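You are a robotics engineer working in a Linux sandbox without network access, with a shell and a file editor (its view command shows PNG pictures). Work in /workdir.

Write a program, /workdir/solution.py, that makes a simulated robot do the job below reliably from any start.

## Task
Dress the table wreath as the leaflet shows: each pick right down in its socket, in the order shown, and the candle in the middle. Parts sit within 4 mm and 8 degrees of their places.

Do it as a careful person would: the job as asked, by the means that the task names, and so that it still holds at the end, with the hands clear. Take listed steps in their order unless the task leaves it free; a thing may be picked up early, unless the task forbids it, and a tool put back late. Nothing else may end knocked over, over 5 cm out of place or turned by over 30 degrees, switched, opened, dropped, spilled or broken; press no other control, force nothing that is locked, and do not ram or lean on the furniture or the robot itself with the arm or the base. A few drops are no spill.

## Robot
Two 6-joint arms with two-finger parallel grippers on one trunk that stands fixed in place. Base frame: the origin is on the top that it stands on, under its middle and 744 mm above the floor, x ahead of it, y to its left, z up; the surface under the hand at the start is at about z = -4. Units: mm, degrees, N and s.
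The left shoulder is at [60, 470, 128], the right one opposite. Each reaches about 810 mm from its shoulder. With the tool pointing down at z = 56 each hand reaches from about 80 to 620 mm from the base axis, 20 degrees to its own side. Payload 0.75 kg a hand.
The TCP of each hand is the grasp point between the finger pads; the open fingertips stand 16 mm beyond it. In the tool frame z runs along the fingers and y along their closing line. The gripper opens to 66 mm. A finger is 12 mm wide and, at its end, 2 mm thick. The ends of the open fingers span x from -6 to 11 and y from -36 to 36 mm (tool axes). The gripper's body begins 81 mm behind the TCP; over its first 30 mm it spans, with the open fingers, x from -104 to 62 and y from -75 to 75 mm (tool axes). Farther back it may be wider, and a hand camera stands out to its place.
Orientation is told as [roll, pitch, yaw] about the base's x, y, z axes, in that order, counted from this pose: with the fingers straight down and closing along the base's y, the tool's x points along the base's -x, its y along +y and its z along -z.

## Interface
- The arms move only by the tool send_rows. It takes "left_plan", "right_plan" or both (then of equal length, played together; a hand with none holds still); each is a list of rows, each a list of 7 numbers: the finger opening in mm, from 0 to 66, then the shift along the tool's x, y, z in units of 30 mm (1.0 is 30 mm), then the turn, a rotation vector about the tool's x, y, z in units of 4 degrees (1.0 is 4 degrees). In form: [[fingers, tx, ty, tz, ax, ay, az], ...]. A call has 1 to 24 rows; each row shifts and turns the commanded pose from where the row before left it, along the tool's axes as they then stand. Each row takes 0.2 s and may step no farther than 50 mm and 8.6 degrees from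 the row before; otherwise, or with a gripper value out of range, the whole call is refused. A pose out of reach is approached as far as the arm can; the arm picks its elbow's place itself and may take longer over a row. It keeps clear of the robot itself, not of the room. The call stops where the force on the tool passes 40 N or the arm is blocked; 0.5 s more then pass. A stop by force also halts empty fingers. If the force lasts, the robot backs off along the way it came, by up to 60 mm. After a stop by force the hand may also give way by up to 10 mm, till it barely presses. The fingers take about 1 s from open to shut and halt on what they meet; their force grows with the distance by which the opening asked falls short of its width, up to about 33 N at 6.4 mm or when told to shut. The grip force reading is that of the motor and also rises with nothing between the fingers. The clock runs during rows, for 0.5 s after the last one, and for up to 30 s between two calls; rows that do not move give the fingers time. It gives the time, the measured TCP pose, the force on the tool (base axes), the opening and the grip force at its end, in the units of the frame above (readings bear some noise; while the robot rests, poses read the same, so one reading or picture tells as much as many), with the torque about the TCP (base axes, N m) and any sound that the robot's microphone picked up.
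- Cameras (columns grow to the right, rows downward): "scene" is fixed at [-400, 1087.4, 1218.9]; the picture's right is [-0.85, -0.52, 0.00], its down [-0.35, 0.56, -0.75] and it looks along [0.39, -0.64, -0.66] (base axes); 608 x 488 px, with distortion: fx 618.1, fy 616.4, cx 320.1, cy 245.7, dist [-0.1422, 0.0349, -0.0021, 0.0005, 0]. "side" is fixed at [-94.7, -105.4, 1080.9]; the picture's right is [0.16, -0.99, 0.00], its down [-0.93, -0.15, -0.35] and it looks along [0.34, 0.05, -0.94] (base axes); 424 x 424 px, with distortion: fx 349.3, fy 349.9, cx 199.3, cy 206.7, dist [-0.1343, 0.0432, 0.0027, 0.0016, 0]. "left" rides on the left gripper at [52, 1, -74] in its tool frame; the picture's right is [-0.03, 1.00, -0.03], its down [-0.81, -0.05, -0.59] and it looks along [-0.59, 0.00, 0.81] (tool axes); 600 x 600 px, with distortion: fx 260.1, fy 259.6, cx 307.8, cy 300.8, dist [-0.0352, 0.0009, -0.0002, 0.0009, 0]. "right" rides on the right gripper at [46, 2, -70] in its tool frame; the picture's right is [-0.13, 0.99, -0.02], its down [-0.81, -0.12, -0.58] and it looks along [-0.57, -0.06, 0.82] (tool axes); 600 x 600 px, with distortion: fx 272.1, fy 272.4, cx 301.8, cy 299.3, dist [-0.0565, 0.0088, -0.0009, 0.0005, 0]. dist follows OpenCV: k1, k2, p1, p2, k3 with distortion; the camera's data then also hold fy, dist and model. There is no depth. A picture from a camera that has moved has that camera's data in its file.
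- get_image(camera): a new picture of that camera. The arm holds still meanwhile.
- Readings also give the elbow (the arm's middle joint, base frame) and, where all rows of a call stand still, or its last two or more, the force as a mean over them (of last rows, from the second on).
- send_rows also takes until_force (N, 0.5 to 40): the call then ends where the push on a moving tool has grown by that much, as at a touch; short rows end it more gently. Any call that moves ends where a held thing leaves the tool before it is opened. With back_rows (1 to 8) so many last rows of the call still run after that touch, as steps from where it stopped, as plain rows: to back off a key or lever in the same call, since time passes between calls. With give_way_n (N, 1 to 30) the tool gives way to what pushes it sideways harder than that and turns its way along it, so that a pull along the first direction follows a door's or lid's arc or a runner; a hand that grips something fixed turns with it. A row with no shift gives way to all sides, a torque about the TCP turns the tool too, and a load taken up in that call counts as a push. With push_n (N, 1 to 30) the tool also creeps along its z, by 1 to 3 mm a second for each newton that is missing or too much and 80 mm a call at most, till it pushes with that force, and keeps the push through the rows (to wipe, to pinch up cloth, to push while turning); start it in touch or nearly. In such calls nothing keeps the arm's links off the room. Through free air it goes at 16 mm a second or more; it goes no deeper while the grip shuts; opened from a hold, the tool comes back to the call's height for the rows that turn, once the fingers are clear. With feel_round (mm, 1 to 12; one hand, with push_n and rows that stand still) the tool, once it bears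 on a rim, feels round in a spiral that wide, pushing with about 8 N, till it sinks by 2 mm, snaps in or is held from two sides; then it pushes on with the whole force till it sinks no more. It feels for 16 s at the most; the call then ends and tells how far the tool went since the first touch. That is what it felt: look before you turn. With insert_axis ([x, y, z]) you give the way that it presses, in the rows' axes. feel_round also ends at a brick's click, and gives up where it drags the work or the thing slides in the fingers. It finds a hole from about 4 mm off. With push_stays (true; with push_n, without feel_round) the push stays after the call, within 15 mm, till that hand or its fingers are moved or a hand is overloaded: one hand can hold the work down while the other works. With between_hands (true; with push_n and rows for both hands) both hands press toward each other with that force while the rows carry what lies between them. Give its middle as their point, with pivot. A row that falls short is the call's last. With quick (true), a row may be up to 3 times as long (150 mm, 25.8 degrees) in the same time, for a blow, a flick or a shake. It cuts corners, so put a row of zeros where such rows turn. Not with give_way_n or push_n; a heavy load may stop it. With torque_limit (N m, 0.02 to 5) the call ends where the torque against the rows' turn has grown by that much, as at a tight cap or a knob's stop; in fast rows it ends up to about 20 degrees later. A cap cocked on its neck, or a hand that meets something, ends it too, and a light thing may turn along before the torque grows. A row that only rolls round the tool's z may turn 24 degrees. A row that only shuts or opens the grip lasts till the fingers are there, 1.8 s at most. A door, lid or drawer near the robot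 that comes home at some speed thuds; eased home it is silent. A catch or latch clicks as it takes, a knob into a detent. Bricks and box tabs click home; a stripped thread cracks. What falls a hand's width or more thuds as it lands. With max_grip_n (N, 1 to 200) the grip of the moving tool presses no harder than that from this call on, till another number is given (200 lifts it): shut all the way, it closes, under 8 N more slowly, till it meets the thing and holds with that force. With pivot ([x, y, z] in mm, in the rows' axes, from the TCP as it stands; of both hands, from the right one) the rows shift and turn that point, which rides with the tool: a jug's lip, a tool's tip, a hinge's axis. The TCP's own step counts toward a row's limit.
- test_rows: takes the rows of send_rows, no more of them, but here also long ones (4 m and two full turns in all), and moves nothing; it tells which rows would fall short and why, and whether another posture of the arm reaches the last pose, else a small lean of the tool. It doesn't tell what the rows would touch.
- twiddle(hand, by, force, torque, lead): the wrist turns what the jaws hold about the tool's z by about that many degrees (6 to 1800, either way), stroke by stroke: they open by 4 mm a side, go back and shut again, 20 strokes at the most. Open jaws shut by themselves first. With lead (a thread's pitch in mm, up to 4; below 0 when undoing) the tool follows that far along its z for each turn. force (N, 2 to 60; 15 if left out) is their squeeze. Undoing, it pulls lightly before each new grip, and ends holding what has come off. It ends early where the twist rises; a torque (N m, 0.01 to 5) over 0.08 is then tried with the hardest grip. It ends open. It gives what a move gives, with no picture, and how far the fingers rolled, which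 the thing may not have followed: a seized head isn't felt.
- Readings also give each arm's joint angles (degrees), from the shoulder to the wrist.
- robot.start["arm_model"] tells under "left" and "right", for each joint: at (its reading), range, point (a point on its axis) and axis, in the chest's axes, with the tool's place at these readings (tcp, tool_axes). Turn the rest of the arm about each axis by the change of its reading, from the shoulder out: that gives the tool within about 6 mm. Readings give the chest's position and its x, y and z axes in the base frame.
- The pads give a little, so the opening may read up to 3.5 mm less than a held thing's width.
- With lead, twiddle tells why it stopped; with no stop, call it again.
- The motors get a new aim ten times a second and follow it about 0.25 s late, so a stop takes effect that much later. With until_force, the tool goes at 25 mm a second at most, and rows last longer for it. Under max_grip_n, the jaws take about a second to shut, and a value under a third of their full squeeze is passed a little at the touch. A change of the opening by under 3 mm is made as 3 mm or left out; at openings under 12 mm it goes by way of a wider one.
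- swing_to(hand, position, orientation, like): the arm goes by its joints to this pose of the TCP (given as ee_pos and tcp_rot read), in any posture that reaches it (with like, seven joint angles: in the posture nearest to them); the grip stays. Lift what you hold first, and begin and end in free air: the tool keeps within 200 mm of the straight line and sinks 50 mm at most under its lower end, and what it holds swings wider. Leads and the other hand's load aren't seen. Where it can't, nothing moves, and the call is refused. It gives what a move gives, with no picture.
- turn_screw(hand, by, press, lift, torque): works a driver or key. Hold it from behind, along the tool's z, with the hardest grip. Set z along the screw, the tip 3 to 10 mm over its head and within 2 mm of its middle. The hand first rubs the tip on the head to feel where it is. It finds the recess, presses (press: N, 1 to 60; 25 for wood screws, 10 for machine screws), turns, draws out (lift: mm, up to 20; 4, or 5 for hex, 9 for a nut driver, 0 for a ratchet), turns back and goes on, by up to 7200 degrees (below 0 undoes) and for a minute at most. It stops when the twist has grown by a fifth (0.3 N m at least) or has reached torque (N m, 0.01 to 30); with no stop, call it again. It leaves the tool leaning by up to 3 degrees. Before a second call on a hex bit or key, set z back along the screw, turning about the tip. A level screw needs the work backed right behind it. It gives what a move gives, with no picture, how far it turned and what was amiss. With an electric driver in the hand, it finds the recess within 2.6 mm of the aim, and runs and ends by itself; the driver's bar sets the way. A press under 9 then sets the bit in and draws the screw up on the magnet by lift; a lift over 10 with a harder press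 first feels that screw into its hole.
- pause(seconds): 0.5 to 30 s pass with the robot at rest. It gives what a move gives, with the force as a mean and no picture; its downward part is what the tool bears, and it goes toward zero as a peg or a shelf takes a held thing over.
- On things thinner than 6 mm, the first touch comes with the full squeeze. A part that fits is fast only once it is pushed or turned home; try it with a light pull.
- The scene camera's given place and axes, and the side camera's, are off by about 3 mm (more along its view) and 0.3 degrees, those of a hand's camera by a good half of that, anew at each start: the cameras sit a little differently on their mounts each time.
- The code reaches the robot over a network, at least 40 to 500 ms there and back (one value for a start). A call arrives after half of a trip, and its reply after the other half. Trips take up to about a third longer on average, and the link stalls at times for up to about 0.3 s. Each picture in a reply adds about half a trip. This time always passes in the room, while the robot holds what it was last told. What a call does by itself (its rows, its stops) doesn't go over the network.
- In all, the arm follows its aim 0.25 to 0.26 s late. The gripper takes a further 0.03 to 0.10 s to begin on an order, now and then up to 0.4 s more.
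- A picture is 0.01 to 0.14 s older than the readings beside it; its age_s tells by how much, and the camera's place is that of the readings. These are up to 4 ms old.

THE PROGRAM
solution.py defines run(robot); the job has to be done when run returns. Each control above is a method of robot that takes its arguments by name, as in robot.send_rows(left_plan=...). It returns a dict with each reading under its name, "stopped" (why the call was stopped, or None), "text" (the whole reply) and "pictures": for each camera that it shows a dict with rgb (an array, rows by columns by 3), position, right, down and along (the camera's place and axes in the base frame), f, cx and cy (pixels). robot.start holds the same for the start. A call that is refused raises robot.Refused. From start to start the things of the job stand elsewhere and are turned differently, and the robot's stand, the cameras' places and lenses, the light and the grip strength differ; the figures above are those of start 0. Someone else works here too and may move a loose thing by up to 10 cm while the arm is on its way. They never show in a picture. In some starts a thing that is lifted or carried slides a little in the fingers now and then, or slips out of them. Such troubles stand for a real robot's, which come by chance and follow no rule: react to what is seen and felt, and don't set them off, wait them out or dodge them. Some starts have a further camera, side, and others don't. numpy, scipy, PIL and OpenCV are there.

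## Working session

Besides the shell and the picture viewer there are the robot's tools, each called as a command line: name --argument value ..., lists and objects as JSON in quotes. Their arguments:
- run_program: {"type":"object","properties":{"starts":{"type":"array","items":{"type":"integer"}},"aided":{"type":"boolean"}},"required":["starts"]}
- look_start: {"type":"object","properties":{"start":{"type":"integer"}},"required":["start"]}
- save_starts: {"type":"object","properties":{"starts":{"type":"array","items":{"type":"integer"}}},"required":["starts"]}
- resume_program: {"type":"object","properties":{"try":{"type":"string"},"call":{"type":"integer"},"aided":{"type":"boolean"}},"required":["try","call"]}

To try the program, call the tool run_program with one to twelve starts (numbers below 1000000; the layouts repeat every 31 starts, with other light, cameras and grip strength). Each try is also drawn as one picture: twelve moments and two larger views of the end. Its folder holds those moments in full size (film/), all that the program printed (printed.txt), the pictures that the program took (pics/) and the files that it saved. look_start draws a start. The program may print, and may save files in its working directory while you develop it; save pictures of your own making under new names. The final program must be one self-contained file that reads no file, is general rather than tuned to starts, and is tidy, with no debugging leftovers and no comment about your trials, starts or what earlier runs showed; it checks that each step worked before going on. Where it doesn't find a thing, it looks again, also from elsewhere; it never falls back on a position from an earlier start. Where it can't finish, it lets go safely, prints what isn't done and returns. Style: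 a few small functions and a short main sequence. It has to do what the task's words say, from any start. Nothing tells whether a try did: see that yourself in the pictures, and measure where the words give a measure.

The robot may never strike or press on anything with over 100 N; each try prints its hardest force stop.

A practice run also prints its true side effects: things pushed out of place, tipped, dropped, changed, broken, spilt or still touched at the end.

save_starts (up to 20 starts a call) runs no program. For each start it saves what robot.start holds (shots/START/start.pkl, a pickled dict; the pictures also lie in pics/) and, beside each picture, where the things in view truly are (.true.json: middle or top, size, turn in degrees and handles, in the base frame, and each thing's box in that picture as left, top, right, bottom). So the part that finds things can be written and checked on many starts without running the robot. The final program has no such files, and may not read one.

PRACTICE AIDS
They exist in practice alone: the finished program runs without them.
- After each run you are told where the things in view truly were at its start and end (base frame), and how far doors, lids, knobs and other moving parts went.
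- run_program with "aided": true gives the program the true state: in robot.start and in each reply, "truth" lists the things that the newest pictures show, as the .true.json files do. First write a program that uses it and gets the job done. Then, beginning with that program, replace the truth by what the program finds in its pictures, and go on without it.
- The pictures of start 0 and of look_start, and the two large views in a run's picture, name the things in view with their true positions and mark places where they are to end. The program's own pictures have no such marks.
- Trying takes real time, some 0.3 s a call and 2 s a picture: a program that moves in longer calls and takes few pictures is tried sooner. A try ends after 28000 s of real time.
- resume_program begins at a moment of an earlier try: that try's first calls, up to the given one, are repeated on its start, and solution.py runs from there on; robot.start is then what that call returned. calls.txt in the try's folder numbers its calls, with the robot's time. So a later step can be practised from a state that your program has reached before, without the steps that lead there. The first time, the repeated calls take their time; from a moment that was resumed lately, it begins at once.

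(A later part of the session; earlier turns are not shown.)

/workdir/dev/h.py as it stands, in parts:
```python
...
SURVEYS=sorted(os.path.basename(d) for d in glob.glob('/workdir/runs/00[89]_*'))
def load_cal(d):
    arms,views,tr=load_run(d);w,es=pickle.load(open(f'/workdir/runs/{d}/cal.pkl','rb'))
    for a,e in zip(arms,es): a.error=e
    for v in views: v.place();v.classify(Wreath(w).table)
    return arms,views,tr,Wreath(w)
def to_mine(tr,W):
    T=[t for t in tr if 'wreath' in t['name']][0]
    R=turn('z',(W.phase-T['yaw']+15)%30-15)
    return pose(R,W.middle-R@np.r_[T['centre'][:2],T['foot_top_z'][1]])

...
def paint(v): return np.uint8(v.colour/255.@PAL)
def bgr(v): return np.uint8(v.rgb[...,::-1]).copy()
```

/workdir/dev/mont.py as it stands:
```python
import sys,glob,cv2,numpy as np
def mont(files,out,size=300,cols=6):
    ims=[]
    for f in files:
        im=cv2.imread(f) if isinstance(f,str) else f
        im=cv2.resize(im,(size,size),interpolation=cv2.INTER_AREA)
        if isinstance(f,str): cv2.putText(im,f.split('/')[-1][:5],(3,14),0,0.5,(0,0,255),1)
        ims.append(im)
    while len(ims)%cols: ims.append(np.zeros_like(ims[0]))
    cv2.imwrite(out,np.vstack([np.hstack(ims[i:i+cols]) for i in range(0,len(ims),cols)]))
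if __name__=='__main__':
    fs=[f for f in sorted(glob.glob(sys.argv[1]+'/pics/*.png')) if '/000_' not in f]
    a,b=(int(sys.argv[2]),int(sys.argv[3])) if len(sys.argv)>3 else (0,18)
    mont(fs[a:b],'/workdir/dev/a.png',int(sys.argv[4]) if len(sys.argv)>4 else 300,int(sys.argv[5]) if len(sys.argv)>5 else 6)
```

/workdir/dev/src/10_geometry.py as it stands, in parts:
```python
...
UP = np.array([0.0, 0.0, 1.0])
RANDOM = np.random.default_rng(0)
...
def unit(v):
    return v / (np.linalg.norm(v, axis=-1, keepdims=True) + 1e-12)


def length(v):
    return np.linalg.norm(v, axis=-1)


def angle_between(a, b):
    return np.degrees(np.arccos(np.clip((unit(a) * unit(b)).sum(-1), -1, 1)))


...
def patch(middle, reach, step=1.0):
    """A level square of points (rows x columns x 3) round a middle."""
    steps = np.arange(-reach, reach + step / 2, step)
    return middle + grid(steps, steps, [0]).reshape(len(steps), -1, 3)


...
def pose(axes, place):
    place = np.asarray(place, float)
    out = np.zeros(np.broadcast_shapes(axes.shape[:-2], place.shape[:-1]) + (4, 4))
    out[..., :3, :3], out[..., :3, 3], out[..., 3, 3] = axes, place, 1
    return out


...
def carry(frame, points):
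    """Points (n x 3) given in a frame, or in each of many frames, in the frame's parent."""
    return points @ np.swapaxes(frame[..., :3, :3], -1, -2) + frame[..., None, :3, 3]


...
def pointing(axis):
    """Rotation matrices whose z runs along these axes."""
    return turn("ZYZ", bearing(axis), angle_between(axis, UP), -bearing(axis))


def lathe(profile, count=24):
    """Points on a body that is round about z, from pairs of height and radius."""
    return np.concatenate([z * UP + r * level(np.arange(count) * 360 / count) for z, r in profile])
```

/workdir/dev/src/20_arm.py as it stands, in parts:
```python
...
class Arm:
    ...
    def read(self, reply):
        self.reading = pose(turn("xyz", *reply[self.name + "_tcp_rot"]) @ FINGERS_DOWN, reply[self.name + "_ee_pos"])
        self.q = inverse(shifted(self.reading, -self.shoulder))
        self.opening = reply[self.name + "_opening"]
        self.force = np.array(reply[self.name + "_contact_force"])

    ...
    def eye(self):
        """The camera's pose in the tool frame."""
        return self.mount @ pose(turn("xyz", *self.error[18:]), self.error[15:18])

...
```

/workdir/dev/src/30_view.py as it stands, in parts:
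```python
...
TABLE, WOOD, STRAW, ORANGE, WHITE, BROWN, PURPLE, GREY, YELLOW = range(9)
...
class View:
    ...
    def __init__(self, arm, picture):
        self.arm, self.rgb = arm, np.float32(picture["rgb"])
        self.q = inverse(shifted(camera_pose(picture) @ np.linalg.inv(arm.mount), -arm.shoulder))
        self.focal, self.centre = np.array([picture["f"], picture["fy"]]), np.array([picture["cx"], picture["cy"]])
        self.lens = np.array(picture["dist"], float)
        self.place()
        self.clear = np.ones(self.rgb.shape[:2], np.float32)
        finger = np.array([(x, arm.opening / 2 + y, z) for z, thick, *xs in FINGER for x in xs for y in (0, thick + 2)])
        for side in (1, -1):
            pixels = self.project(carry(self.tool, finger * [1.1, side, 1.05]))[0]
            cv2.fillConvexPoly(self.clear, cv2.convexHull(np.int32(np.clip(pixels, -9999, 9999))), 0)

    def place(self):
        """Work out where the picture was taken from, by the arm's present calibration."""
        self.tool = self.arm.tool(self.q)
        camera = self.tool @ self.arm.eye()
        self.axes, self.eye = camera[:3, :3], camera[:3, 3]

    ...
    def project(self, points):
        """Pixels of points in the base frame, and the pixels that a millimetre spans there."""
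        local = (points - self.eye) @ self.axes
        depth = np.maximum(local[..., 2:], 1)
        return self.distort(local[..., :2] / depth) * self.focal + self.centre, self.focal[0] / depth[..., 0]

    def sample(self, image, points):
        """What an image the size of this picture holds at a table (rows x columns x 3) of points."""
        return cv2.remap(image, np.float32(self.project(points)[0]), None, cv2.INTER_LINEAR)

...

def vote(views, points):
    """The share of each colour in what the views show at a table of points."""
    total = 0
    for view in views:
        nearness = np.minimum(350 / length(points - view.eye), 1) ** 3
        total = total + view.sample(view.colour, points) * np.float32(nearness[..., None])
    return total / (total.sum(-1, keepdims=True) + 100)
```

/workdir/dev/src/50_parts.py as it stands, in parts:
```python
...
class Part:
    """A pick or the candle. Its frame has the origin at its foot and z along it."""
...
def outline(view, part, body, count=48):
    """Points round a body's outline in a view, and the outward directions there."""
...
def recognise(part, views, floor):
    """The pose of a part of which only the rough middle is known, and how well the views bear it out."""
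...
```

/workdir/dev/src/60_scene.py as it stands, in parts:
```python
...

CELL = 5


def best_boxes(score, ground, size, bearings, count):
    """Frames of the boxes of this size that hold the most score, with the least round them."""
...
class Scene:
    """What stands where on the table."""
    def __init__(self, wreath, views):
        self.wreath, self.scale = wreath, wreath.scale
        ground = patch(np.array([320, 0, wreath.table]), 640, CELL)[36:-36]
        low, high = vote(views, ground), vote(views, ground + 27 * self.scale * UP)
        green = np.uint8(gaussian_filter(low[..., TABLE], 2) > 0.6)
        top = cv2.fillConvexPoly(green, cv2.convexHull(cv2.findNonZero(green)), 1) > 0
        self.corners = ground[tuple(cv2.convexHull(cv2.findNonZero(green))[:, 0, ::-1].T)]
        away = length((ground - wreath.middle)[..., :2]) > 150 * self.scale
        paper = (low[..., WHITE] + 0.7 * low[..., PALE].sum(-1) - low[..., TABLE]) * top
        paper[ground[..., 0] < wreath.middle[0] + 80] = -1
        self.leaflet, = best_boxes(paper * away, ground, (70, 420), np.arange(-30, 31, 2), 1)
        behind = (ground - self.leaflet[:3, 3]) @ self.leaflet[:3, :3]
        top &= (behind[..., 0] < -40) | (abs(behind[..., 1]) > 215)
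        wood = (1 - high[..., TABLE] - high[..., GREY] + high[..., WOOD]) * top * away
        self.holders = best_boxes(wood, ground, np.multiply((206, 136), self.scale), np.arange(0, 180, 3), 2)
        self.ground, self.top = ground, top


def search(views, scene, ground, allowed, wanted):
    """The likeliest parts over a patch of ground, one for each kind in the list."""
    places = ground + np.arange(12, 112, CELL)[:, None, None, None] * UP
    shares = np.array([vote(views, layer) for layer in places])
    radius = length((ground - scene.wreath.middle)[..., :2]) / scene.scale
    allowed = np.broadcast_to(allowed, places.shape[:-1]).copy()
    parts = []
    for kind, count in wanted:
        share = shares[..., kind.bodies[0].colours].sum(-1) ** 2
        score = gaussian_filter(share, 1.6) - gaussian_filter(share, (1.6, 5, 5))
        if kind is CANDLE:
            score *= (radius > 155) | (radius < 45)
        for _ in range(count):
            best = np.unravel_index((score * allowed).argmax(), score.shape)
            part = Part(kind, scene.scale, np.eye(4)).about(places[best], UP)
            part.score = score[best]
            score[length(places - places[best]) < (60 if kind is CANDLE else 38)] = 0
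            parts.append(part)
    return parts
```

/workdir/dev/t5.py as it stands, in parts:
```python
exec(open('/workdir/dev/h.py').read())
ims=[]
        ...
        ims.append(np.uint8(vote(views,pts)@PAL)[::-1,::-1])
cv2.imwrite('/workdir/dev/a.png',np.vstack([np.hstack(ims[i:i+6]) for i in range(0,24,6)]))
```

```bash
cd /workdir && cat > dev/t6.py <<'E'
exec(open('/workdir/dev/h.py').read())
KN={'pumpkin':PUMPKIN,'gourd':GOURD,'pine':CONE,'heather':HEATHER,'pillar':CANDLE}
for d in SURVEYS:
    arms,views,tr,W=load_cal(d);M=to_mine(tr,W);t0=time.process_time()
    sc=Scene(W,views);t1=time.process_time()
    parts=search(views,sc,sc.ground,cv2.erode(np.uint8(sc.top),np.ones((7,7)))>0,[(k,3 if k is CANDLE else 5) for k in KINDS]);t2=time.process_time()
    s='';res=[]
    for p0 in parts:
        p,b=recognise(p0,views,W.table)
        mid=p.foot+p.axis*W.scale*{'pu':33,'go':34.5,'pi':41.5,'he':47.5,'ca':40}[p.kind.name[:2]]
        t=min((t for t in tr if KN.get(t['name'].split()[0]) is p.kind),key=lambda t:length(carry(M,np.array([t['centre']]))[0]-mid))
        dd=length(carry(M,np.array([t['centre']]))[0]-mid)
        s+=' %s%.2f/%.2f%s'%(p.kind.name[:2],p0.score,b,'(%.0f,%.0f)'%(dd,angle_between(p.axis,UP)-t['tilt']) if dd<30 else '*%d,%d,%d'%tuple(p.middle))
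        res.append((KINDS.index(p.kind),p.frame,b,dd))
    print(d,s,'%.1f'%(time.process_time()-t2))
    pickle.dump(res,open(f'/workdir/runs/{d}/parts.pkl','wb'))
E
python3 dev/t6.py
```

```text
008_start0  pu0.56/0.47(2,9) pu0.49/0.53(3,3) pu0.46/0.46(4,9) pu0.32/0.53(3,5) pu0.29/0.47(3,11) ca0.39/0.49(14,0) ca0.37/0.53(16,179) ca0.15/0.11*223,-14,25 go0.43/0.60(22,175) go0.41/0.55(20,178) go0.37/0.54(20,171) go0.31/0.53(19,164) go0.31/0.58(20,168) pi0.37/0.59(4,5) pi0.36/0.45(5,9) pi0.14/0.14*628,-290,103 pi0.13/0.38(10,-12) pi0.13/0.08*589,-559,103 he0.54/0.34(20,40) he0.54/0.35*290,-243,75 he0.53/0.31*365,-228,75 he0.11/0.24*353,209,42 he0.10/0.22(22,118) 7.4
008_start1  pu0.55/0.49(5,1) pu0.55/0.50(2,11) pu0.50/0.54(3,9) pu0.32/0.50(3,8) pu0.31/0.32(17,67) ca0.50/0.73(3,180) ca0.23/0.32*131,-126,80 ca0.14/0.02*457,166,40 go0.47/0.57(5,5) go0.45/0.46(5,3) go0.43/0.55(22,171) go0.28/0.20*503,-109,47 go0.22/0.46(5,5) pi0.53/0.42(23,133) pi0.52/0.41(24,126) pi0.50/0.82(4,3) pi0.38/0.28(16,100) pi0.33/0.69(8,-2) he0.55/0.33(3,2) he0.50/0.41(16,33) he0.43/0.58(3,-1) he0.16/0.17*646,-474,96 he0.15/0.21*715,-309,102 8.0
008_start2  pu0.54/0.54(1,3) pu0.51/0.53(2,7) pu0.47/0.44(2,10) pu0.37/0.49(4,7) pu0.35/0.43(5,26) ca0.41/0.81(7,6) ca0.34/0.62(3,176) ca0.20/0.16*209,-45,23 go0.48/0.64(22,179) go0.44/0.65(24,171) go0.42/0.54(23,170) go0.32/0.58(18,171) go0.26/0.30*357,-487,52 pi0.46/0.48(4,5) pi0.44/0.39(3,7) pi0.44/0.37(9,38) pi0.29/0.40(12,50) pi0.19/0.36(9,2) he0.54/0.31(25,44) he0.54/0.32(19,34) he0.52/0.33*403,-224,76 he0.15/0.19(23,110) he0.11/0.12*339,-249,48 7.7
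008_start3  pu0.54/0.50(2,15) pu0.54/0.50(1,9) pu0.52/0.51(2,2) pu0.31/0.50(1,7) pu0.27/0.34(19,84) ca0.52/0.82(1,180) ca0.51/0.92(1,1) ca0.09/0.01*379,152,24 go0.45/0.49(1,2) go0.43/0.57(20,176) go0.36/0.57(21,177) go0.26/0.48(21,175) go0.21/0.40(7,25) pi0.57/0.42(3,2) pi0.48/0.77(4,1) pi0.48/0.84(3,4) pi0.30/0.66(6,1) pi0.30/0.34(29,98) he0.54/0.36(23,41) he0.50/0.35(19,41) he0.50/0.73(1,2) he0.15/0.21*400,-237,39 he0.14/0.21*398,127,32 7.4
009_start12  pu0.53/0.55(2,0) pu0.53/0.49(4,7) pu0.49/0.50(2,6) pu0.36/0.50(1,7) pu0.32/0.30(19,83) ca0.46/0.60(20,2) ca0.41/0.79(4,0) ca0.20/0.09*559,179,27 go0.28/0.37(2,4) go0.27/0.34(2,1) go0.25/0.48(2,-2) go0.25/0.25*558,-96,44 go0.22/0.19(15,50) pi0.51/0.95(5,1) pi0.46/0.36(4,2) pi0.44/0.34(4,2) pi0.32/0.21(28,7) pi0.29/0.19(17,127) he0.54/0.32*395,-286,86 he0.53/0.29(5,-1) he0.52/0.61(1,1) he0.25/0.34(25,-16) he0.18/0.22(10,86) 7.4
009_start15  pu0.49/0.43(2,3) pu0.46/0.48(27,179) pu0.44/0.44(1,10) pu0.26/0.38(5,7) pu0.24/0.30*178,334,59 ca0.43/0.55(13,176) ca0.35/0.72(1,0) ca0.15/0.01*452,322,10 go0.30/0.39(2,3) go0.29/0.38(3,7) go0.27/0.28(2,10) go0.24/0.19(19,78) go0.21/0.27*603,-163,60 pi0.46/0.77(3,1) pi0.38/0.32(18,41) pi0.37/0.43(4,4) pi0.26/0.54(3,-1) pi0.20/0.50(13,-20) he0.56/0.55(2,11) he0.55/0.28(25,40) he0.49/0.47(2,7) he0.22/0.51(8,-1) he0.16/0.23*520,-283,49 7.4
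009_start20  pu0.53/0.53(2,2) pu0.44/0.57(1,2) pu0.43/0.44(0,2) pu0.34/0.44(0,2) pu0.29/0.55(3,2) ca0.41/0.47(26,1) ca0.39/0.70(2,1) ca0.19/0.13*300,-7,3 go0.46/0.60(23,177) go0.45/0.61(22,178) go0.42/0.60(23,177) go0.33/0.52(22,174) go0.30/0.26*326,-442,66 pi0.50/0.49(3,2) pi0.48/0.41(4,4) pi0.48/0.39(5,4) pi0.38/0.24(11,135) pi0.34/0.40(8,7) he0.55/0.31(21,47) he0.52/0.31*422,-217,81 he0.51/0.28(26,33) he0.16/0.29(26,52) he0.14/0.19(10,78) 6.7
009_start23  pu0.54/0.52(23,172) pu0.52/0.50(23,175) pu0.50/0.51(2,7) pu0.36/0.48(3,5) pu0.29/0.48(24,176) ca0.47/0.55(14,26) ca0.36/0.73(3,1) ca0.23/0.03*408,-193,1 go0.29/0.34(2,6) go0.28/0.22*606,123,47 go0.28/0.39(22,173) go0.27/0.23*591,128,8 go0.26/0.21*499,-128,56 pi0.49/0.36(7,3) pi0.44/0.37(24,145) pi0.42/0.36(26,139) pi0.33/0.20(19,86) pi0.30/0.20*161,-320,7 he0.49/0.69(3,7) he0.47/0.30*237,-234,73 he0.42/0.30*505,175,74 he0.15/0.62(9,-3) he0.11/0.20(30,70) 6.6
009_start27  pu0.52/0.49(1,6) pu0.51/0.57(4,8) pu0.45/0.76(3,2) pu0.33/0.49(2,7) pu0.32/0.39(7,6) ca0.49/0.50(27,1) ca0.44/0.90(3,180) ca0.25/0.13*500,185,-2 go0.42/0.46(3,1) go0.37/0.48(19,159) go0.36/0.53(21,178) go0.31/0.50(3,17) go0.30/0.22*558,-203,44 pi0.38/0.33(3,10) pi0.37/0.37(11,43) pi0.35/0.39(6,12) pi0.27/0.29(19,-58) pi0.24/0.17(29,4) he0.55/0.29*326,-220,80 he0.52/0.31*422,-280,38 he0.50/0.72(3,4) he0.20/0.66(11,-15) he0.16/0.19*408,-277,68 7.1
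009_start5  pu0.54/0.49(1,6) pu0.53/0.49(3,4) pu0.44/0.49(4,7) pu0.36/0.45(2,10) pu0.30/0.30(14,26) ca0.47/0.54(15,179) ca0.44/0.80(3,0) ca0.23/0.03*523,243,30 go0.47/0.62(22,179) go0.46/0.57(22,179) go0.44/0.58(22,179) go0.33/0.28*601,191,4 go0.28/0.23*618,184,43 pi0.46/0.38(25,124) pi0.45/0.37(4,4) pi0.43/0.74(2,1) pi0.33/0.20(20,106) pi0.26/0.19*376,255,17 he0.55/0.28(15,27) he0.52/0.39*437,-234,74 he0.47/0.29(19,28) he0.17/0.19(18,64) he0.15/0.18(16,104) 6.9
009_start7  pu0.54/0.49(3,7) pu0.53/0.50(3,6) pu0.49/0.59(2,4) pu0.33/0.43(2,9) pu0.29/0.48(6,19) ca0.48/0.92(3,1) ca0.31/0.74(2,4) ca0.20/0.19*520,-111,79 go0.43/0.57(21,175) go0.41/0.64(21,168) go0.40/0.64(21,162) go0.33/0.59(20,160) go0.29/0.60(6,32) pi0.47/0.46(24,136) pi0.42/0.42(7,11) pi0.38/0.36(3,4) pi0.29/0.19(24,56) pi0.28/0.22(12,116) he0.55/0.32(2,-3) he0.50/0.38(28,60) he0.49/0.37(4,0) he0.15/0.23*498,266,44 he0.14/0.17(14,118) 7.4
009_start8  pu0.54/0.50(5,17) pu0.52/0.52(1,4) pu0.49/0.51(2,4) pu0.32/0.42(7,30) pu0.29/0.52(1,6) ca0.37/0.68(14,165) ca0.34/0.86(7,0) ca0.20/0.09*252,-37,1 go0.42/0.31*469,-193,8 go0.41/0.44(4,6) go0.39/0.32*480,-198,38 go0.38/0.55(23,160) go0.36/0.45(22,177) pi0.48/0.42(3,5) pi0.47/0.40(4,5) pi0.44/0.35(3,8) pi0.26/0.16(22,57) pi0.25/0.21(29,54) he0.55/0.76(1,3) he0.55/0.28*262,-219,81 he0.55/0.39*372,-228,39 he0.21/0.69(6,-7) he0.18/0.20*385,-234,13 6.8
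```

```bash
cd /workdir && cat >> dev/h.py <<'E'
KN={'pumpkin':PUMPKIN,'gourd':GOURD,'pine':CONE,'heather':HEATHER,'pillar':CANDLE}
HALF={'pu':33,'go':34.5,'pi':41.5,'he':47.5,'ca':40}
def crop(v,p,size=220,span=60,parts=None,img=None,mid=None):
    """virtual pinhole camera looking at the part, with outlines"""
    mid=p.foot+p.axis*HALF[p.kind.name[:2]]*p.scale if mid is None else mid
    z=unit(mid-v.eye);x=unit(np.cross(z,UP+[1e-3,0,0]));y=np.cross(z,x);D=length(mid-v.eye)
    st=np.linspace(-span,span,size);pts=mid+st[None,:,None]*x+st[:,None,None]*y
    im=cv2.remap(bgr(v) if img is None else img,np.float32(v.project(pts)[0]),None,cv2.INTER_CUBIC)
    for q,col in zip([p] if parts is None else parts,[(255,255,0),(0,0,255)]):
        for b in q.kind.bodies:
            r=outline(v,q,b)[0]-v.eye;uv=(np.c_[r@x,r@y]/(r@z)[:,None]*D+span)/(2*span)*(size-1)
            for u in np.round(uv).astype(int):
                if 0<=u.min() and u.max()<size: im[u[1],u[0]]=col
    return im
E
cat > dev/t7.py <<'E'
exec(open('/workdir/dev/h.py').read())
C={k:[] for k in KN}
for d in SURVEYS:
    arms,views,tr,W=load_cal(d);M=to_mine(tr,W)
    for t in tr:
        n=t['name'].split()[0]
        if n in KN and t['tilt']<4:
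            p=Part(KN[n],W.scale,pose(np.eye(3),carry(M,np.array([np.r_[t['centre'][:2],t['foot_top_z'][0]]]))[0]))
            vs=[v for v in views if v.sample(v.clear,patch(p.middle,35,35)).min()>.9]
            p,_=fit(p,sorted(vs,key=lambda v:length(v.eye-p.middle))[:4],trust=(5,0.01))
            for v in vs:
                a=angle_between(v.eye-p.middle,UP)
                if a>40: C[n].append((v.project(p.middle)[1],crop(v,p),crop(v,p,img=paint(v),parts=[])))
ims=[]
for n in KN:
    b=sorted(C[n],key=lambda x:-x[0])[:12:2];ims+=[x[1] for x in b]+[x[2] for x in b[:3]]
mont(ims,'/workdir/dev/a.png',220,9)
E
python3 dev/t7.py
```

```text
(no output)
```

View /workdir/dev/a.png

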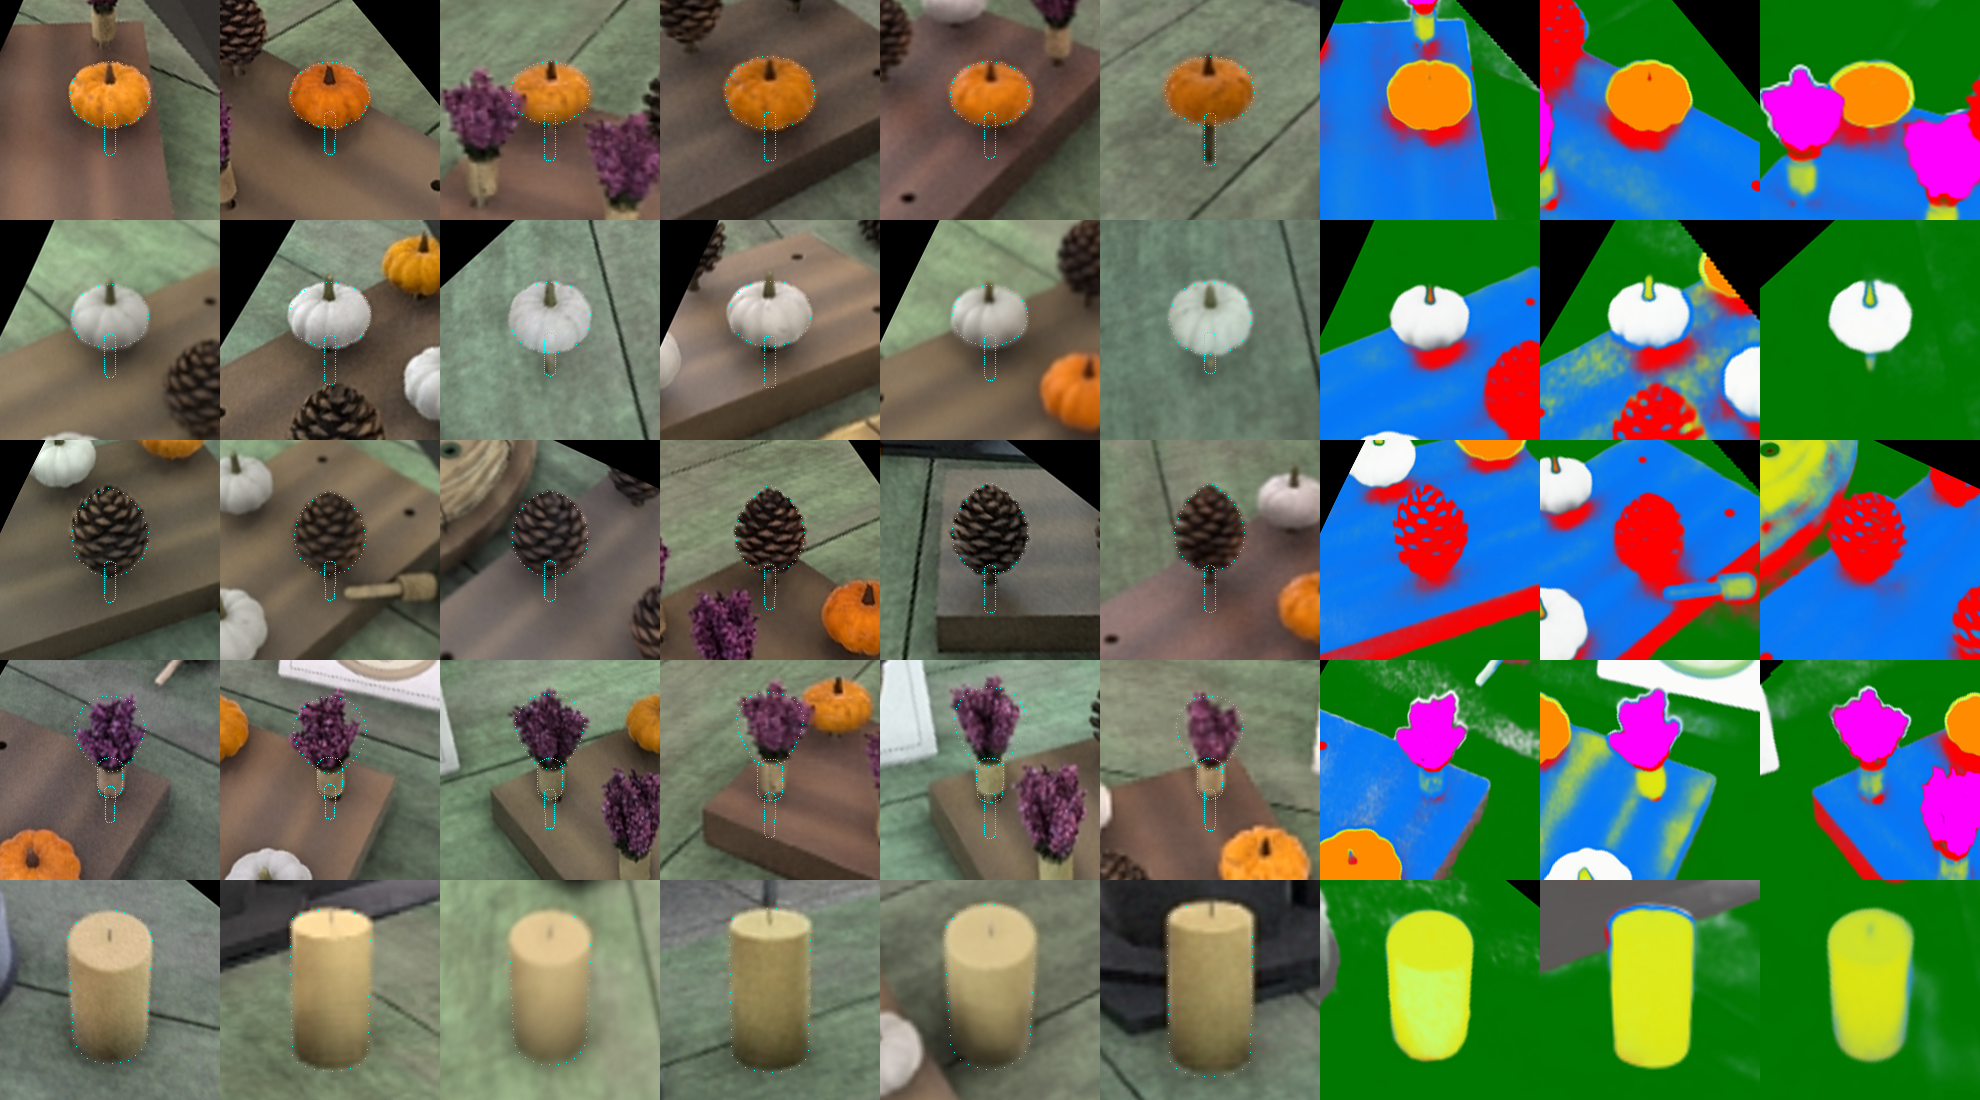

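```bash
cd /workdir && cat > dev/src/50_parts.py <<'E'


# ---------------------------------------------------------------- the parts

# A body has a profile (heights over the part's foot, with radii), colours, and edges that are ragged by so much.
Body = namedtuple("Body", "profile colours ragged")
Kind = namedtuple("Kind", "name middle bodies")
PALE = [STRAW, YELLOW, WOOD]
PEG = Body([(0, 3), (32, 3)], PALE + [BROWN], 0.25)
PUMPKIN = Kind("pumpkin", 44.5, [
    Body([(32, 8), (34, 16), (39, 21), (44.5, 22.3), (50, 21), (55, 16), (57, 8)], [ORANGE], 0.6), PEG,
    Body([(56, 3.3), (66, 1.8)], [BROWN, ORANGE, WOOD], 0.6)])
GOURD = Kind("gourd", 44.5, [
    Body([(32, 8), (34, 15), (39, 20), (44.5, 21.2), (50, 20), (55, 15), (57, 8)], [WHITE], 0.6), PEG,
    Body([(56, 3.3), (69, 1.8)], PALE + [BROWN, TABLE], 0.6)])
CONE = Kind("pine cone", 54, [
    Body([(32, 7), (38, 15), (46, 19), (54, 19.5), (62, 17.5), (72, 12), (82, 3)], [BROWN], 1.2),
    PEG._replace(colours=PALE)])
HEATHER = Kind("heather", 75, [
    Body([(58, 9), (66, 12.5), (74, 15), (81, 16), (87, 12), (94, 4)], [PURPLE], 1.8),
    Body([(31, 7), (51, 7)], PALE, 0.6), PEG])
CANDLE = Kind("candle", 40, [Body([(0, 22), (80, 22)], [STRAW, YELLOW], 0.3)])
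KINDS = [PUMPKIN, CANDLE, GOURD, CONE, HEATHER]


class Part:
    """A pick or the candle. Its frame has the origin at its foot and z along it."""

    def __init__(self, kind, scale, frame):
        self.kind, self.scale, self.frame = kind, scale, frame
        self.foot, self.axis = frame[:3, 3], frame[:3, 2]
        self.middle = self.foot + kind.middle * scale * self.axis

    def at(self, frame):
        return Part(self.kind, self.scale, frame)

    def about(self, middle, axis):
        return self.at(pose(pointing(axis), middle - self.kind.middle * self.scale * unit(axis)))


def outline(view, part, body):
    """Points, about 2 mm apart, round a body's outline in a view, and the outward directions there."""
    points = carry(part.frame, part.scale * lathe(body.profile))
    local = (points - view.eye) @ pointing(part.middle - view.eye)
    hull = cv2.convexHull(np.float32(local[:, :2] / local[:, 2:]), returnPoints=False)[:, 0]
    hull = np.r_[hull, hull[0]]
    along = np.r_[0, length(np.diff(unit(local[hull]), axis=0)).cumsum()] * local[:, 2].mean()
    steps = np.linspace(0, along[-1], 8 + int(along[-1] / 2), endpoint=False)
    rim = np.column_stack([np.interp(steps, along, column) for column in points[hull].T])
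    return rim, unit(np.cross(np.roll(rim, -1, 0) - np.roll(rim, 1, 0), rim - view.eye))


def edges(view, body, rim, out, reach):
    """How far outside an outline the picture has the body's edge, and how plain that edge is (0 to 1)."""
    points = rim[:, None] + np.linspace(-1.5, 1.5, 19)[:, None] * reach * out[:, None]
    tint, own = view.sample(view.tint, points), view.sample(view.colour, points)[..., body.colours].sum(-1) / 255
    inner, outer = tint[:, :4].mean(1, keepdims=True), tint[:, -4:].mean(1, keepdims=True)
    inside = np.clip(((tint - outer) * (inner - outer)).sum(-1) / (length(inner - outer) ** 2 + 1e-6), 0, 1)
    plain = own[:, :4].mean(1) * (1 - 0.3 * own[:, -4:].mean(1)) * contrast(inner, outer)[:, 0]
    return (inside - 0.5).sum(1) * reach / 6, plain


def evidence(view, part, surface, reach):
    """For each body's points in sight: the points, outward directions, gaps to the edge, plainness and precision."""
    blur, outlines = length(part.middle - view.eye) / 400, []
    for body in part.kind.bodies:
        rim, out = outline(view, part, body)
        near = min(max(reach, 3 * blur, 2.5 * body.ragged), 0.9 * max(r for _, r in body.profile))
        seen = (view.sample(view.clear, (rim + 1.5 * near * out)[None])[0] > 0.9) & (rim[:, 2] > surface(rim) - 2)
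        for other, outward in outlines:
            from_head = abs((rim - part.middle) @ part.axis)
            seen &= from_head > from_head.min() + 2
            if length(other.mean(0) - view.eye) < length(rim.mean(0) - view.eye):
                seen &= ((rim[:, None] - other) * outward).sum(-1).max(1) > 1.5
        outlines.append((rim, out))
        gap, plain = edges(view, body, rim, out, near)
        plain /= 1 + (2 * gap / near) ** 2
        yield rim[seen], out[seen], gap[seen], plain[seen], np.hypot(body.ragged, blur)


def fit(part, views, surface, reaches=(6, 5, 4, 3, 2, 2), trust=(30, 40)):
    """Settle a part on its outline in the views, held near where it was by trust (mm, degrees).

    Returns the part and the plainness of each point of its outlines."""
    first = part
    for reach in reaches:
        rows = [np.column_stack([np.eye(6), np.r_[first.middle - part.middle, np.cross(part.axis, first.axis)]])
                / np.repeat([trust[0], np.radians(trust[1])], 3)[:, None]]
        found = [found for view in views for found in evidence(view, part, surface, reach)]
        for rim, out, gap, plain, precision in found:
            rows.append(np.column_stack([out, np.cross(rim - part.middle, out), gap]) * plain[:, None] / precision / 2)
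        rows = np.vstack(rows)
        step = np.linalg.lstsq(rows[:, :6], rows[:, 6], rcond=None)[0]
        part = part.about(part.middle + step[:3], part.axis + np.cross(step[3:], part.axis))
    return part, np.concatenate([[0]] + [plain for *_, plain, _ in found])


def likely_axes(part, views, axes, count):
    """Those of the axes, well apart, along which the views show a peg or stem from the part's middle."""
    frames = pose(pointing(axes), part.middle - part.kind.middle * part.scale * axes)
    head, *shafts = part.kind.bodies
    score = 3 * vote(views, carry(frames, part.scale * lathe(head.profile, 8)))[..., head.colours].sum(-1).mean(-1)
    for body in shafts:
        (low, radius), (high, _) = np.multiply(body.profile, part.scale)
        line = carry(frames, np.arange(low + 2, high, 3)[:, None] * UP)
        for view in views:
            aside = unit(np.cross(axes[:, None], line - view.eye)) * (radius + 3)
            left, middle, right = (view.sample(view.tint, line + side * aside) for side in (-1, 0, 1))
            own = view.sample(view.colour, line)[..., body.colours].sum(-1) / 255
            score += (own * np.minimum(contrast(middle, left), contrast(middle, right))).sum(-1) / 10 / len(views)
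    for _ in range(count):
        yield axes[score.argmax()]
        score[angle_between(axes, axes[score.argmax()]) < 20] = -1


def recognise(part, views, surface):
    """The pose of a part of which only the rough middle is known, and how well the views bear it out."""
    views = [view for view in views if view.sample(view.clear, patch(part.middle, 15, 15)).min() > 0.9]
    views = sorted(views, key=lambda view: length(view.eye - part.middle))[:5]
    if len(views) < 2:
        return part, 0
    results = [fit(part, views, surface)]
    axes = unit(RANDOM.normal(size=(3000, 3)))
    axes = axes[axes[:, 2] > -0.1] if part.kind is CANDLE else axes
    for middle in (part.middle, results[0][0].middle):
        for axis in likely_axes(part.about(middle, UP), views, axes, 2):
            results.append(fit(part.about(middle, axis), views, surface))
    part, plain = max(results, key=lambda result: (result[1] - 0.25).sum() * (1.1 if result[0].axis[2] > 0.95 else 1))
    return part, plain.mean()
E
python3 - <<'E'
p='/workdir/dev/src/30_view.py';s=open(p).read()
s=s.replace('''        self.place()
''','''        self.tint = self.rgb - 0.65 * self.rgb.mean(-1, keepdims=True)  # shading counts less than colour
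        self.place()
''',1)
s=s.replace('''def vote(''','''def contrast(a, b):
    """How clearly two tints differ, from 0 to 1."""
    return np.minimum(8 * length(a - b) / (length(a + b) + 20), 1)


def vote(''')
open(p,'w').write(s)
p='/workdir/dev/src/60_scene.py';s=open(p).read()
s=s.replace('''        self.ground, self.top = ground, top
''','''        self.ground, self.top = ground, top

    def surface(self, points):
        """The height of the table, holder or wreath under these points."""
        radius = length((points - self.wreath.middle)[..., :2]) / self.scale
        height = np.interp(radius, *np.transpose(WREATH_PROFILE))
        for holder in self.holders:
            inside = (abs((points - holder[:3, 3]) @ holder[:3, :2]) < HOLDER[:2] * self.scale / 2).all(-1)
            height = np.where(inside, HOLDER[2], height)
        return self.wreath.table + height * self.scale
''')
s=s.replace("CELL = 5\n","""CELL = 5
HOLDER = np.array([206, 136, 27])
WREATH_PROFILE = [(80, 10), (82, 35), (92, 49), (100, 50), (120, 50), (128, 49), (138, 35), (140, 10), (145, 10), (146, 0)]
""")
open(p,'w').write(s)
E
cat > dev/t8.py <<'E'
exec(open('/workdir/dev/h.py').read())
# profile residuals for upright things with known foot height
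D={k:[] for k in KN}
for d in SURVEYS:
    arms,views,tr,W=load_cal(d);M=to_mine(tr,W);sc=Scene(W,views)
    for t in tr:
        n=t['name'].split()[0]
        if n in KN and t['tilt']<10:
            p=Part(KN[n],W.scale,pose(np.eye(3),carry(M,np.array([np.r_[t['centre'][:2],t['foot_top_z'][0]]]))[0]))
            vs=[v for v in views if v.sample(v.clear,patch(p.middle,25,25)).min()>.9]
            vs=sorted(vs,key=lambda v:length(v.eye-p.middle))[:5]
            q,pl=fit(p,vs,sc.surface)
            R=[]
            for v in vs:
                for b,(rim,out,gap,plain,_) in enumerate(evidence(v,q,sc.surface,3)):
                    R.append(np.c_[np.full(len(gap),b),(rim-q.foot)@q.axis/W.scale,out@q.axis,gap,plain])
            D[n].append((q.foot[2]-p.foot[2],angle_between(q.axis,UP)-t['tilt'],pl.mean(),np.vstack(R)))
for n,x in D.items():
    a=np.array([y[:3] for y in x]);print(n,'dz,dtilt,plain',np.median(a,0),a.std(0))
    R=np.vstack([y[3] for y in x])
    for b in np.unique(R[:,0]):
        r=R[R[:,0]==b];o=[]
        for lo in np.arange(-1,1,0.25):
            m=(r[:,2]>=lo)&(r[:,2]<lo+.25)
            if m.sum()>30: o.append('%.1f:h%.0f %+.2f(%.2f)'%(lo+.125,r[m,1].mean(),np.average(r[m,3],weights=r[m,4]+1e-6),r[m,4].mean()))
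        print('  ',int(b),' '.join(o))
E
python3 dev/t8.py
```

```text
pumpkin dz,dtilt,plain [0.76 3.82 0.81] [0.79 2.06 0.07]
   0 -0.9:h34 -0.50(0.85) -0.6:h38 -0.13(0.90) -0.4:h39 -0.09(0.91) -0.1:h44 -0.07(0.91) 0.1:h45 -0.08(0.91) 0.4:h50 -0.15(0.90) 0.6:h51 -0.14(0.88) 0.9:h55 -0.09(0.79)
   1 -0.9:h0 -0.30(0.09) -0.6:h0 -0.58(0.19) -0.4:h0 -0.74(0.19) -0.1:h11 -0.01(0.30) 0.1:h13 -0.02(0.32)
   2 0.1:h62 -0.20(0.42) 0.4:h66 -0.57(0.37) 0.6:h66 +0.22(0.32) 0.9:h66 -0.91(0.27)
gourd dz,dtilt,plain [1.55 1.87 0.71] [0.93 1.8  0.1 ]
   0 -0.9:h34 -0.66(0.60) -0.6:h38 -0.02(0.67) -0.4:h39 +0.11(0.78) -0.1:h44 +0.16(0.82) 0.1:h46 +0.12(0.84) 0.4:h50 -0.02(0.85) 0.6:h51 +0.12(0.77) 0.9:h55 -0.06(0.60)
   1 -0.9:h-0 -0.20(0.04) -0.6:h0 -0.14(0.18) -0.4:h0 -0.56(0.10) -0.1:h12 -0.14(0.17) 0.1:h14 -0.05(0.20)
   2 0.1:h64 -0.03(0.57) 0.4:h69 -0.57(0.46) 0.6:h69 -0.73(0.25) 0.9:h69 -0.71(0.32)
pine dz,dtilt,plain [3.28 3.29 0.65] [0.93 2.57 0.09]
   0 -0.9:h35 +0.15(0.66) -0.6:h38 -0.25(0.68) -0.4:h44 -0.42(0.56) -0.1:h49 -0.30(0.59) 0.1:h55 -0.18(0.66) 0.4:h63 -0.02(0.77) 0.6:h75 -0.08(0.78) 0.9:h82 -0.36(0.68)
   1 -0.1:h21 -0.07(0.12) 0.1:h21 +0.07(0.08)
heather dz,dtilt,plain [ 3.65 -0.05  0.64] [0.96 0.97 0.02]
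   0 -0.9:h58 +2.59(0.39) -0.6:h58 +0.87(0.71) -0.4:h66 -0.32(0.80) -0.1:h78 -0.48(0.65) 0.1:h81 -0.30(0.67) 0.4:h81 +0.22(0.67) 0.6:h85 +0.17(0.71) 0.9:h92 -0.01(0.72)
   1 -0.9:h31 -0.32(0.59) -0.6:h31 -0.20(0.65) -0.4:h31 -0.19(0.59) -0.1:h36 +0.02(0.47) 0.1:h41 +0.04(0.42)
   2 -0.1:h21 -0.07(0.25) 0.1:h21 -0.16(0.24)
pillar dz,dtilt,plain [0.21 0.86 0.83] [0.67 0.79 0.1 ]
   0 -0.9:h-0 -0.54(0.47) -0.6:h0 -0.38(0.52) -0.4:h0 -0.24(0.48) -0.1:h23 -0.11(0.78) 0.1:h57 -0.06(0.89) 0.4:h80 -0.21(0.92) 0.6:h80 -0.11(0.91) 0.9:h80 +0.36(0.83)
```

```bash
cd /workdir && python3 - <<'E'
p='/workdir/dev/src/50_parts.py';s=open(p).read()
a=s.index('PEG = Body');b=s.index('KINDS = ')
s=s[:a]+'''PEG = Body([(0, 3), (34, 3)], PALE + [BROWN], 0.25)
PUMPKIN = Kind("pumpkin", 45, [
    Body([(33.2, 8), (35.2, 16), (39.8, 21), (45.2, 22.2), (50.6, 20.9), (55.6, 16), (57.6, 8)], [ORANGE], 0.6), PEG,
    Body([(56, 3.3), (66, 1.6)], [BROWN, ORANGE, WOOD], 0.6)])
GOURD = Kind("gourd", 46, [
    Body([(34, 8), (36.2, 15), (40.5, 20), (46, 21.3), (51.5, 20), (56.5, 15), (58.5, 8)], [WHITE], 0.6), PEG,
    Body([(57, 3.3), (69.5, 1.8)], PALE + [BROWN, TABLE], 0.6)])
CONE = Kind("pine cone", 56, [
    Body([(35, 7), (41, 15), (49, 18.7), (57, 19.3), (65, 17.5), (75, 12), (84.5, 3)], [BROWN], 1.2),
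    PEG._replace(colours=PALE)])
HEATHER = Kind("heather", 77, [
    Body([(58, 8), (69, 12.2), (77, 14.6), (84, 16), (90, 12), (97, 4)], [PURPLE], 1.8),
    Body([(34.5, 7), (54, 7)], PALE, 0.6), PEG])
CANDLE = Kind("candle", 40, [Body([(0, 22), (80, 22)], [STRAW, YELLOW], 0.3)])
'''+s[b:]
open(p,'w').write(s)
p='/workdir/dev/src/60_scene.py';s=open(p).read()
a=s.index('def search')
s=s[:a]+'''def search(views, scene, ground, allowed, kinds):
    """All parts of these kinds that the views show over a patch of ground, the plainest first."""
    places = ground + np.arange(12, 112, CELL)[:, None, None, None] * UP
    shares = np.array([vote(views, layer) for layer in places])
    allowed = allowed & (places[..., 2] > scene.surface(ground) + 5)
    found = []
    for kind in kinds:
        share = shares[..., kind.bodies[0].colours].sum(-1) ** 3
        width = 2.4 if kind is CANDLE else 1.6
        score = (gaussian_filter(share, width) - gaussian_filter(share, (width, 5, 5))) * allowed
        for _ in range(7):
            place = places[np.unravel_index(score.argmax(), score.shape)]
            if score.max() < 0.06:
                break
            part, plain = recognise(Part(kind, scene.scale, np.eye(4)).about(place, UP), views, scene.surface)
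            part.score = score.max(), plain
            found.append((plain, part))
            score[length((places - place) * [1, 1, 0.6]) < 32] = 0
    parts = []
    for plain, part in sorted(found, key=lambda pair: -pair[0]):
        if plain > 0.2 and all(length(part.middle - other.middle) > 28 for other in parts):
            parts.append(part)
    return parts
'''
s=s.replace("top &= (behind[..., 0] < -40) | (abs(behind[..., 1]) > 215)","top &= (behind[..., 0] < -35) | (abs(behind[..., 1]) > 205)")
open(p,'w').write(s)
E
cat > dev/t6.py <<'E'
exec(open('/workdir/dev/h.py').read())
ims=[]
for d in (sys.argv[1:] or SURVEYS):
    arms,views,tr,W=load_cal(d);M=to_mine(tr,W);t0=time.process_time()
    sc=Scene(W,views);t1=time.process_time()
    parts=search(views,sc,sc.ground,cv2.erode(np.uint8(sc.top),np.ones((7,7)))>0,KINDS);t2=time.process_time()
    s='';res=[];n=0
    for p in sorted(parts,key=lambda p:KINDS.index(p.kind)):
        mid=p.foot+p.axis*W.scale*HALF[p.kind.name[:2]]
        t=min((t for t in tr if KN.get(t['name'].split()[0]) is p.kind),key=lambda t:length(carry(M,np.array([t['centre']]))[0]-mid))
        dd=length(carry(M,np.array([t['centre']]))[0]-mid);dt=angle_between(p.axis,UP)-t['tilt'];n+=dd<30
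        if dd>6 or abs(dt)>9 or p.score[1]<0.55: s+=' %s%.2f/%.2f%s'%(p.kind.name[:2],*p.score,'(%.0f,%.0f)'%(dd,dt) if dd<30 else '*%d,%d,%d'%tuple(p.middle))
        res.append((KINDS.index(p.kind),p.frame,p.score[1],dd))
        if dd<30 and (t['tilt']>15 or abs(dt)>12):
            vs=[v for v in views if v.sample(v.clear,patch(p.middle,25,25)).min()>.9];ims.append(crop(max(vs,key=lambda v:v.project(p.middle)[1]),p,200))
    print(d,n,s,'%.1f'%(t2-t1))
    pickle.dump(res,open(f'/workdir/runs/{d}/parts.pkl','wb'))
mont(ims[:36],'/workdir/dev/a.png',200,9)
E
python3 dev/t6.py
```

```text
008_start0 13  pu0.16/0.23*48,319,8 pu0.07/0.22*370,-322,75 ca0.24/0.69(14,1) ca0.24/0.57(20,1) ca0.15/0.31*366,-11,49 ca0.14/0.26*316,76,50 ca0.15/0.26*348,39,49 ca0.14/0.24*357,-57,50 go0.21/0.20*478,-111,39 pi0.30/0.52(3,4) pi0.06/0.26*202,-469,46 20.0
008_start1 13  ca0.14/0.26*137,-126,79 go0.26/0.24*541,-258,50 go0.30/0.20*512,-110,44 pi0.11/0.31*518,320,21 he0.11/0.22*649,-373,93 22.8
008_start2 14  ca0.21/0.40*-10,224,79 ca0.16/0.32*279,-141,48 ca0.16/0.28*152,-7,47 ca0.17/0.27*351,-4,51 ca0.17/0.23*148,-53,48 pi0.06/0.29(24,72) he0.07/0.25*419,-226,41 21.3
008_start3 13  pu0.07/0.21*302,-305,74 ca0.08/0.25*166,-188,95 go0.14/0.24*210,-554,115 go0.16/0.21*498,59,54 22.0
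009_start12 14  pu0.12/0.24*375,-379,83 pu0.12/0.21(28,159) ca0.17/0.30*349,-428,104 ca0.16/0.22*304,-132,56 ca0.16/0.22*409,-164,53 go0.21/0.45(2,8) go0.17/0.24*548,155,45 go0.21/0.23*559,-98,44 go0.14/0.21*569,-214,34 pi0.10/0.24*485,300,37 he0.10/0.39*486,-296,61 he0.06/0.33*413,-296,49 he0.06/0.25*503,161,67 25.5
009_start15 13  ca0.19/0.34*387,-343,86 ca0.14/0.32*213,76,60 ca0.13/0.26*403,122,61 ca0.14/0.23*355,-64,62 ca0.13/0.22*400,-27,63 go0.20/0.26*589,-155,12 go0.20/0.22*615,-161,51 pi0.31/0.36(7,7) he0.51/0.54(2,4) 22.2
009_start20 12  ca0.16/0.29*87,322,82 ca0.17/0.23*264,-108,51 ca0.17/0.23*369,-135,49 ca0.19/0.22*227,5,56 go0.19/0.23*557,-158,30 go0.23/0.23*523,-57,51 pi0.44/0.56*405,287,59 23.0
009_start23 13  pu0.07/0.35*351,5,22 ca0.15/0.28*441,-31,42 ca0.19/0.24*255,33,47 ca0.16/0.23*414,-70,42 ca0.17/0.21*275,-70,45 ca0.18/0.20*248,-21,45 go0.18/0.54(1,4) go0.24/0.28*587,123,15 go0.23/0.25*608,120,56 go0.24/0.22*510,-136,49 pi0.10/0.28*437,166,15 pi0.09/0.25*169,-356,3 pi0.10/0.24*535,579,98 22.3
009_start27 13  pu0.12/0.22*422,287,67 pu0.07/0.21*317,-308,74 ca0.14/0.28*442,35,45 ca0.15/0.26*273,-85,51 ca0.14/0.25*408,77,47 ca0.15/0.24*234,-41,46 go0.34/0.25*538,-189,19 go0.28/0.25*564,-199,62 go0.26/0.22*540,76,35 go0.25/0.20*526,-52,42 pi0.28/0.58(5,9) pi0.30/0.43(5,10) 22.9
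009_start5 13  pu0.15/0.27*517,329,62 ca0.19/0.29*326,-117,45 ca0.19/0.26*242,70,36 ca0.18/0.24*222,12,43 ca0.18/0.22*234,-47,41 go0.31/0.29*593,184,12 go0.21/0.22*512,-196,26 go0.26/0.22*620,184,50 go0.29/0.22*530,-83,36 24.8
009_start7 13  ca0.22/0.35*94,-233,68 go0.20/0.29*511,-145,33 go0.20/0.20*510,-51,45 pi0.36/0.63(6,10) pi0.31/0.53(2,2) 24.8
009_start8 15  pu0.12/0.31(29,5) pu0.11/0.24*423,-336,68 ca0.16/0.45*316,-468,81 ca0.16/0.24*267,-111,47 ca0.15/0.22*152,42,41 go0.40/0.27*466,-191,13 go0.36/0.27*482,-199,52 go0.33/0.21*513,-196,85 he0.06/0.23(13,25) 25.7
```

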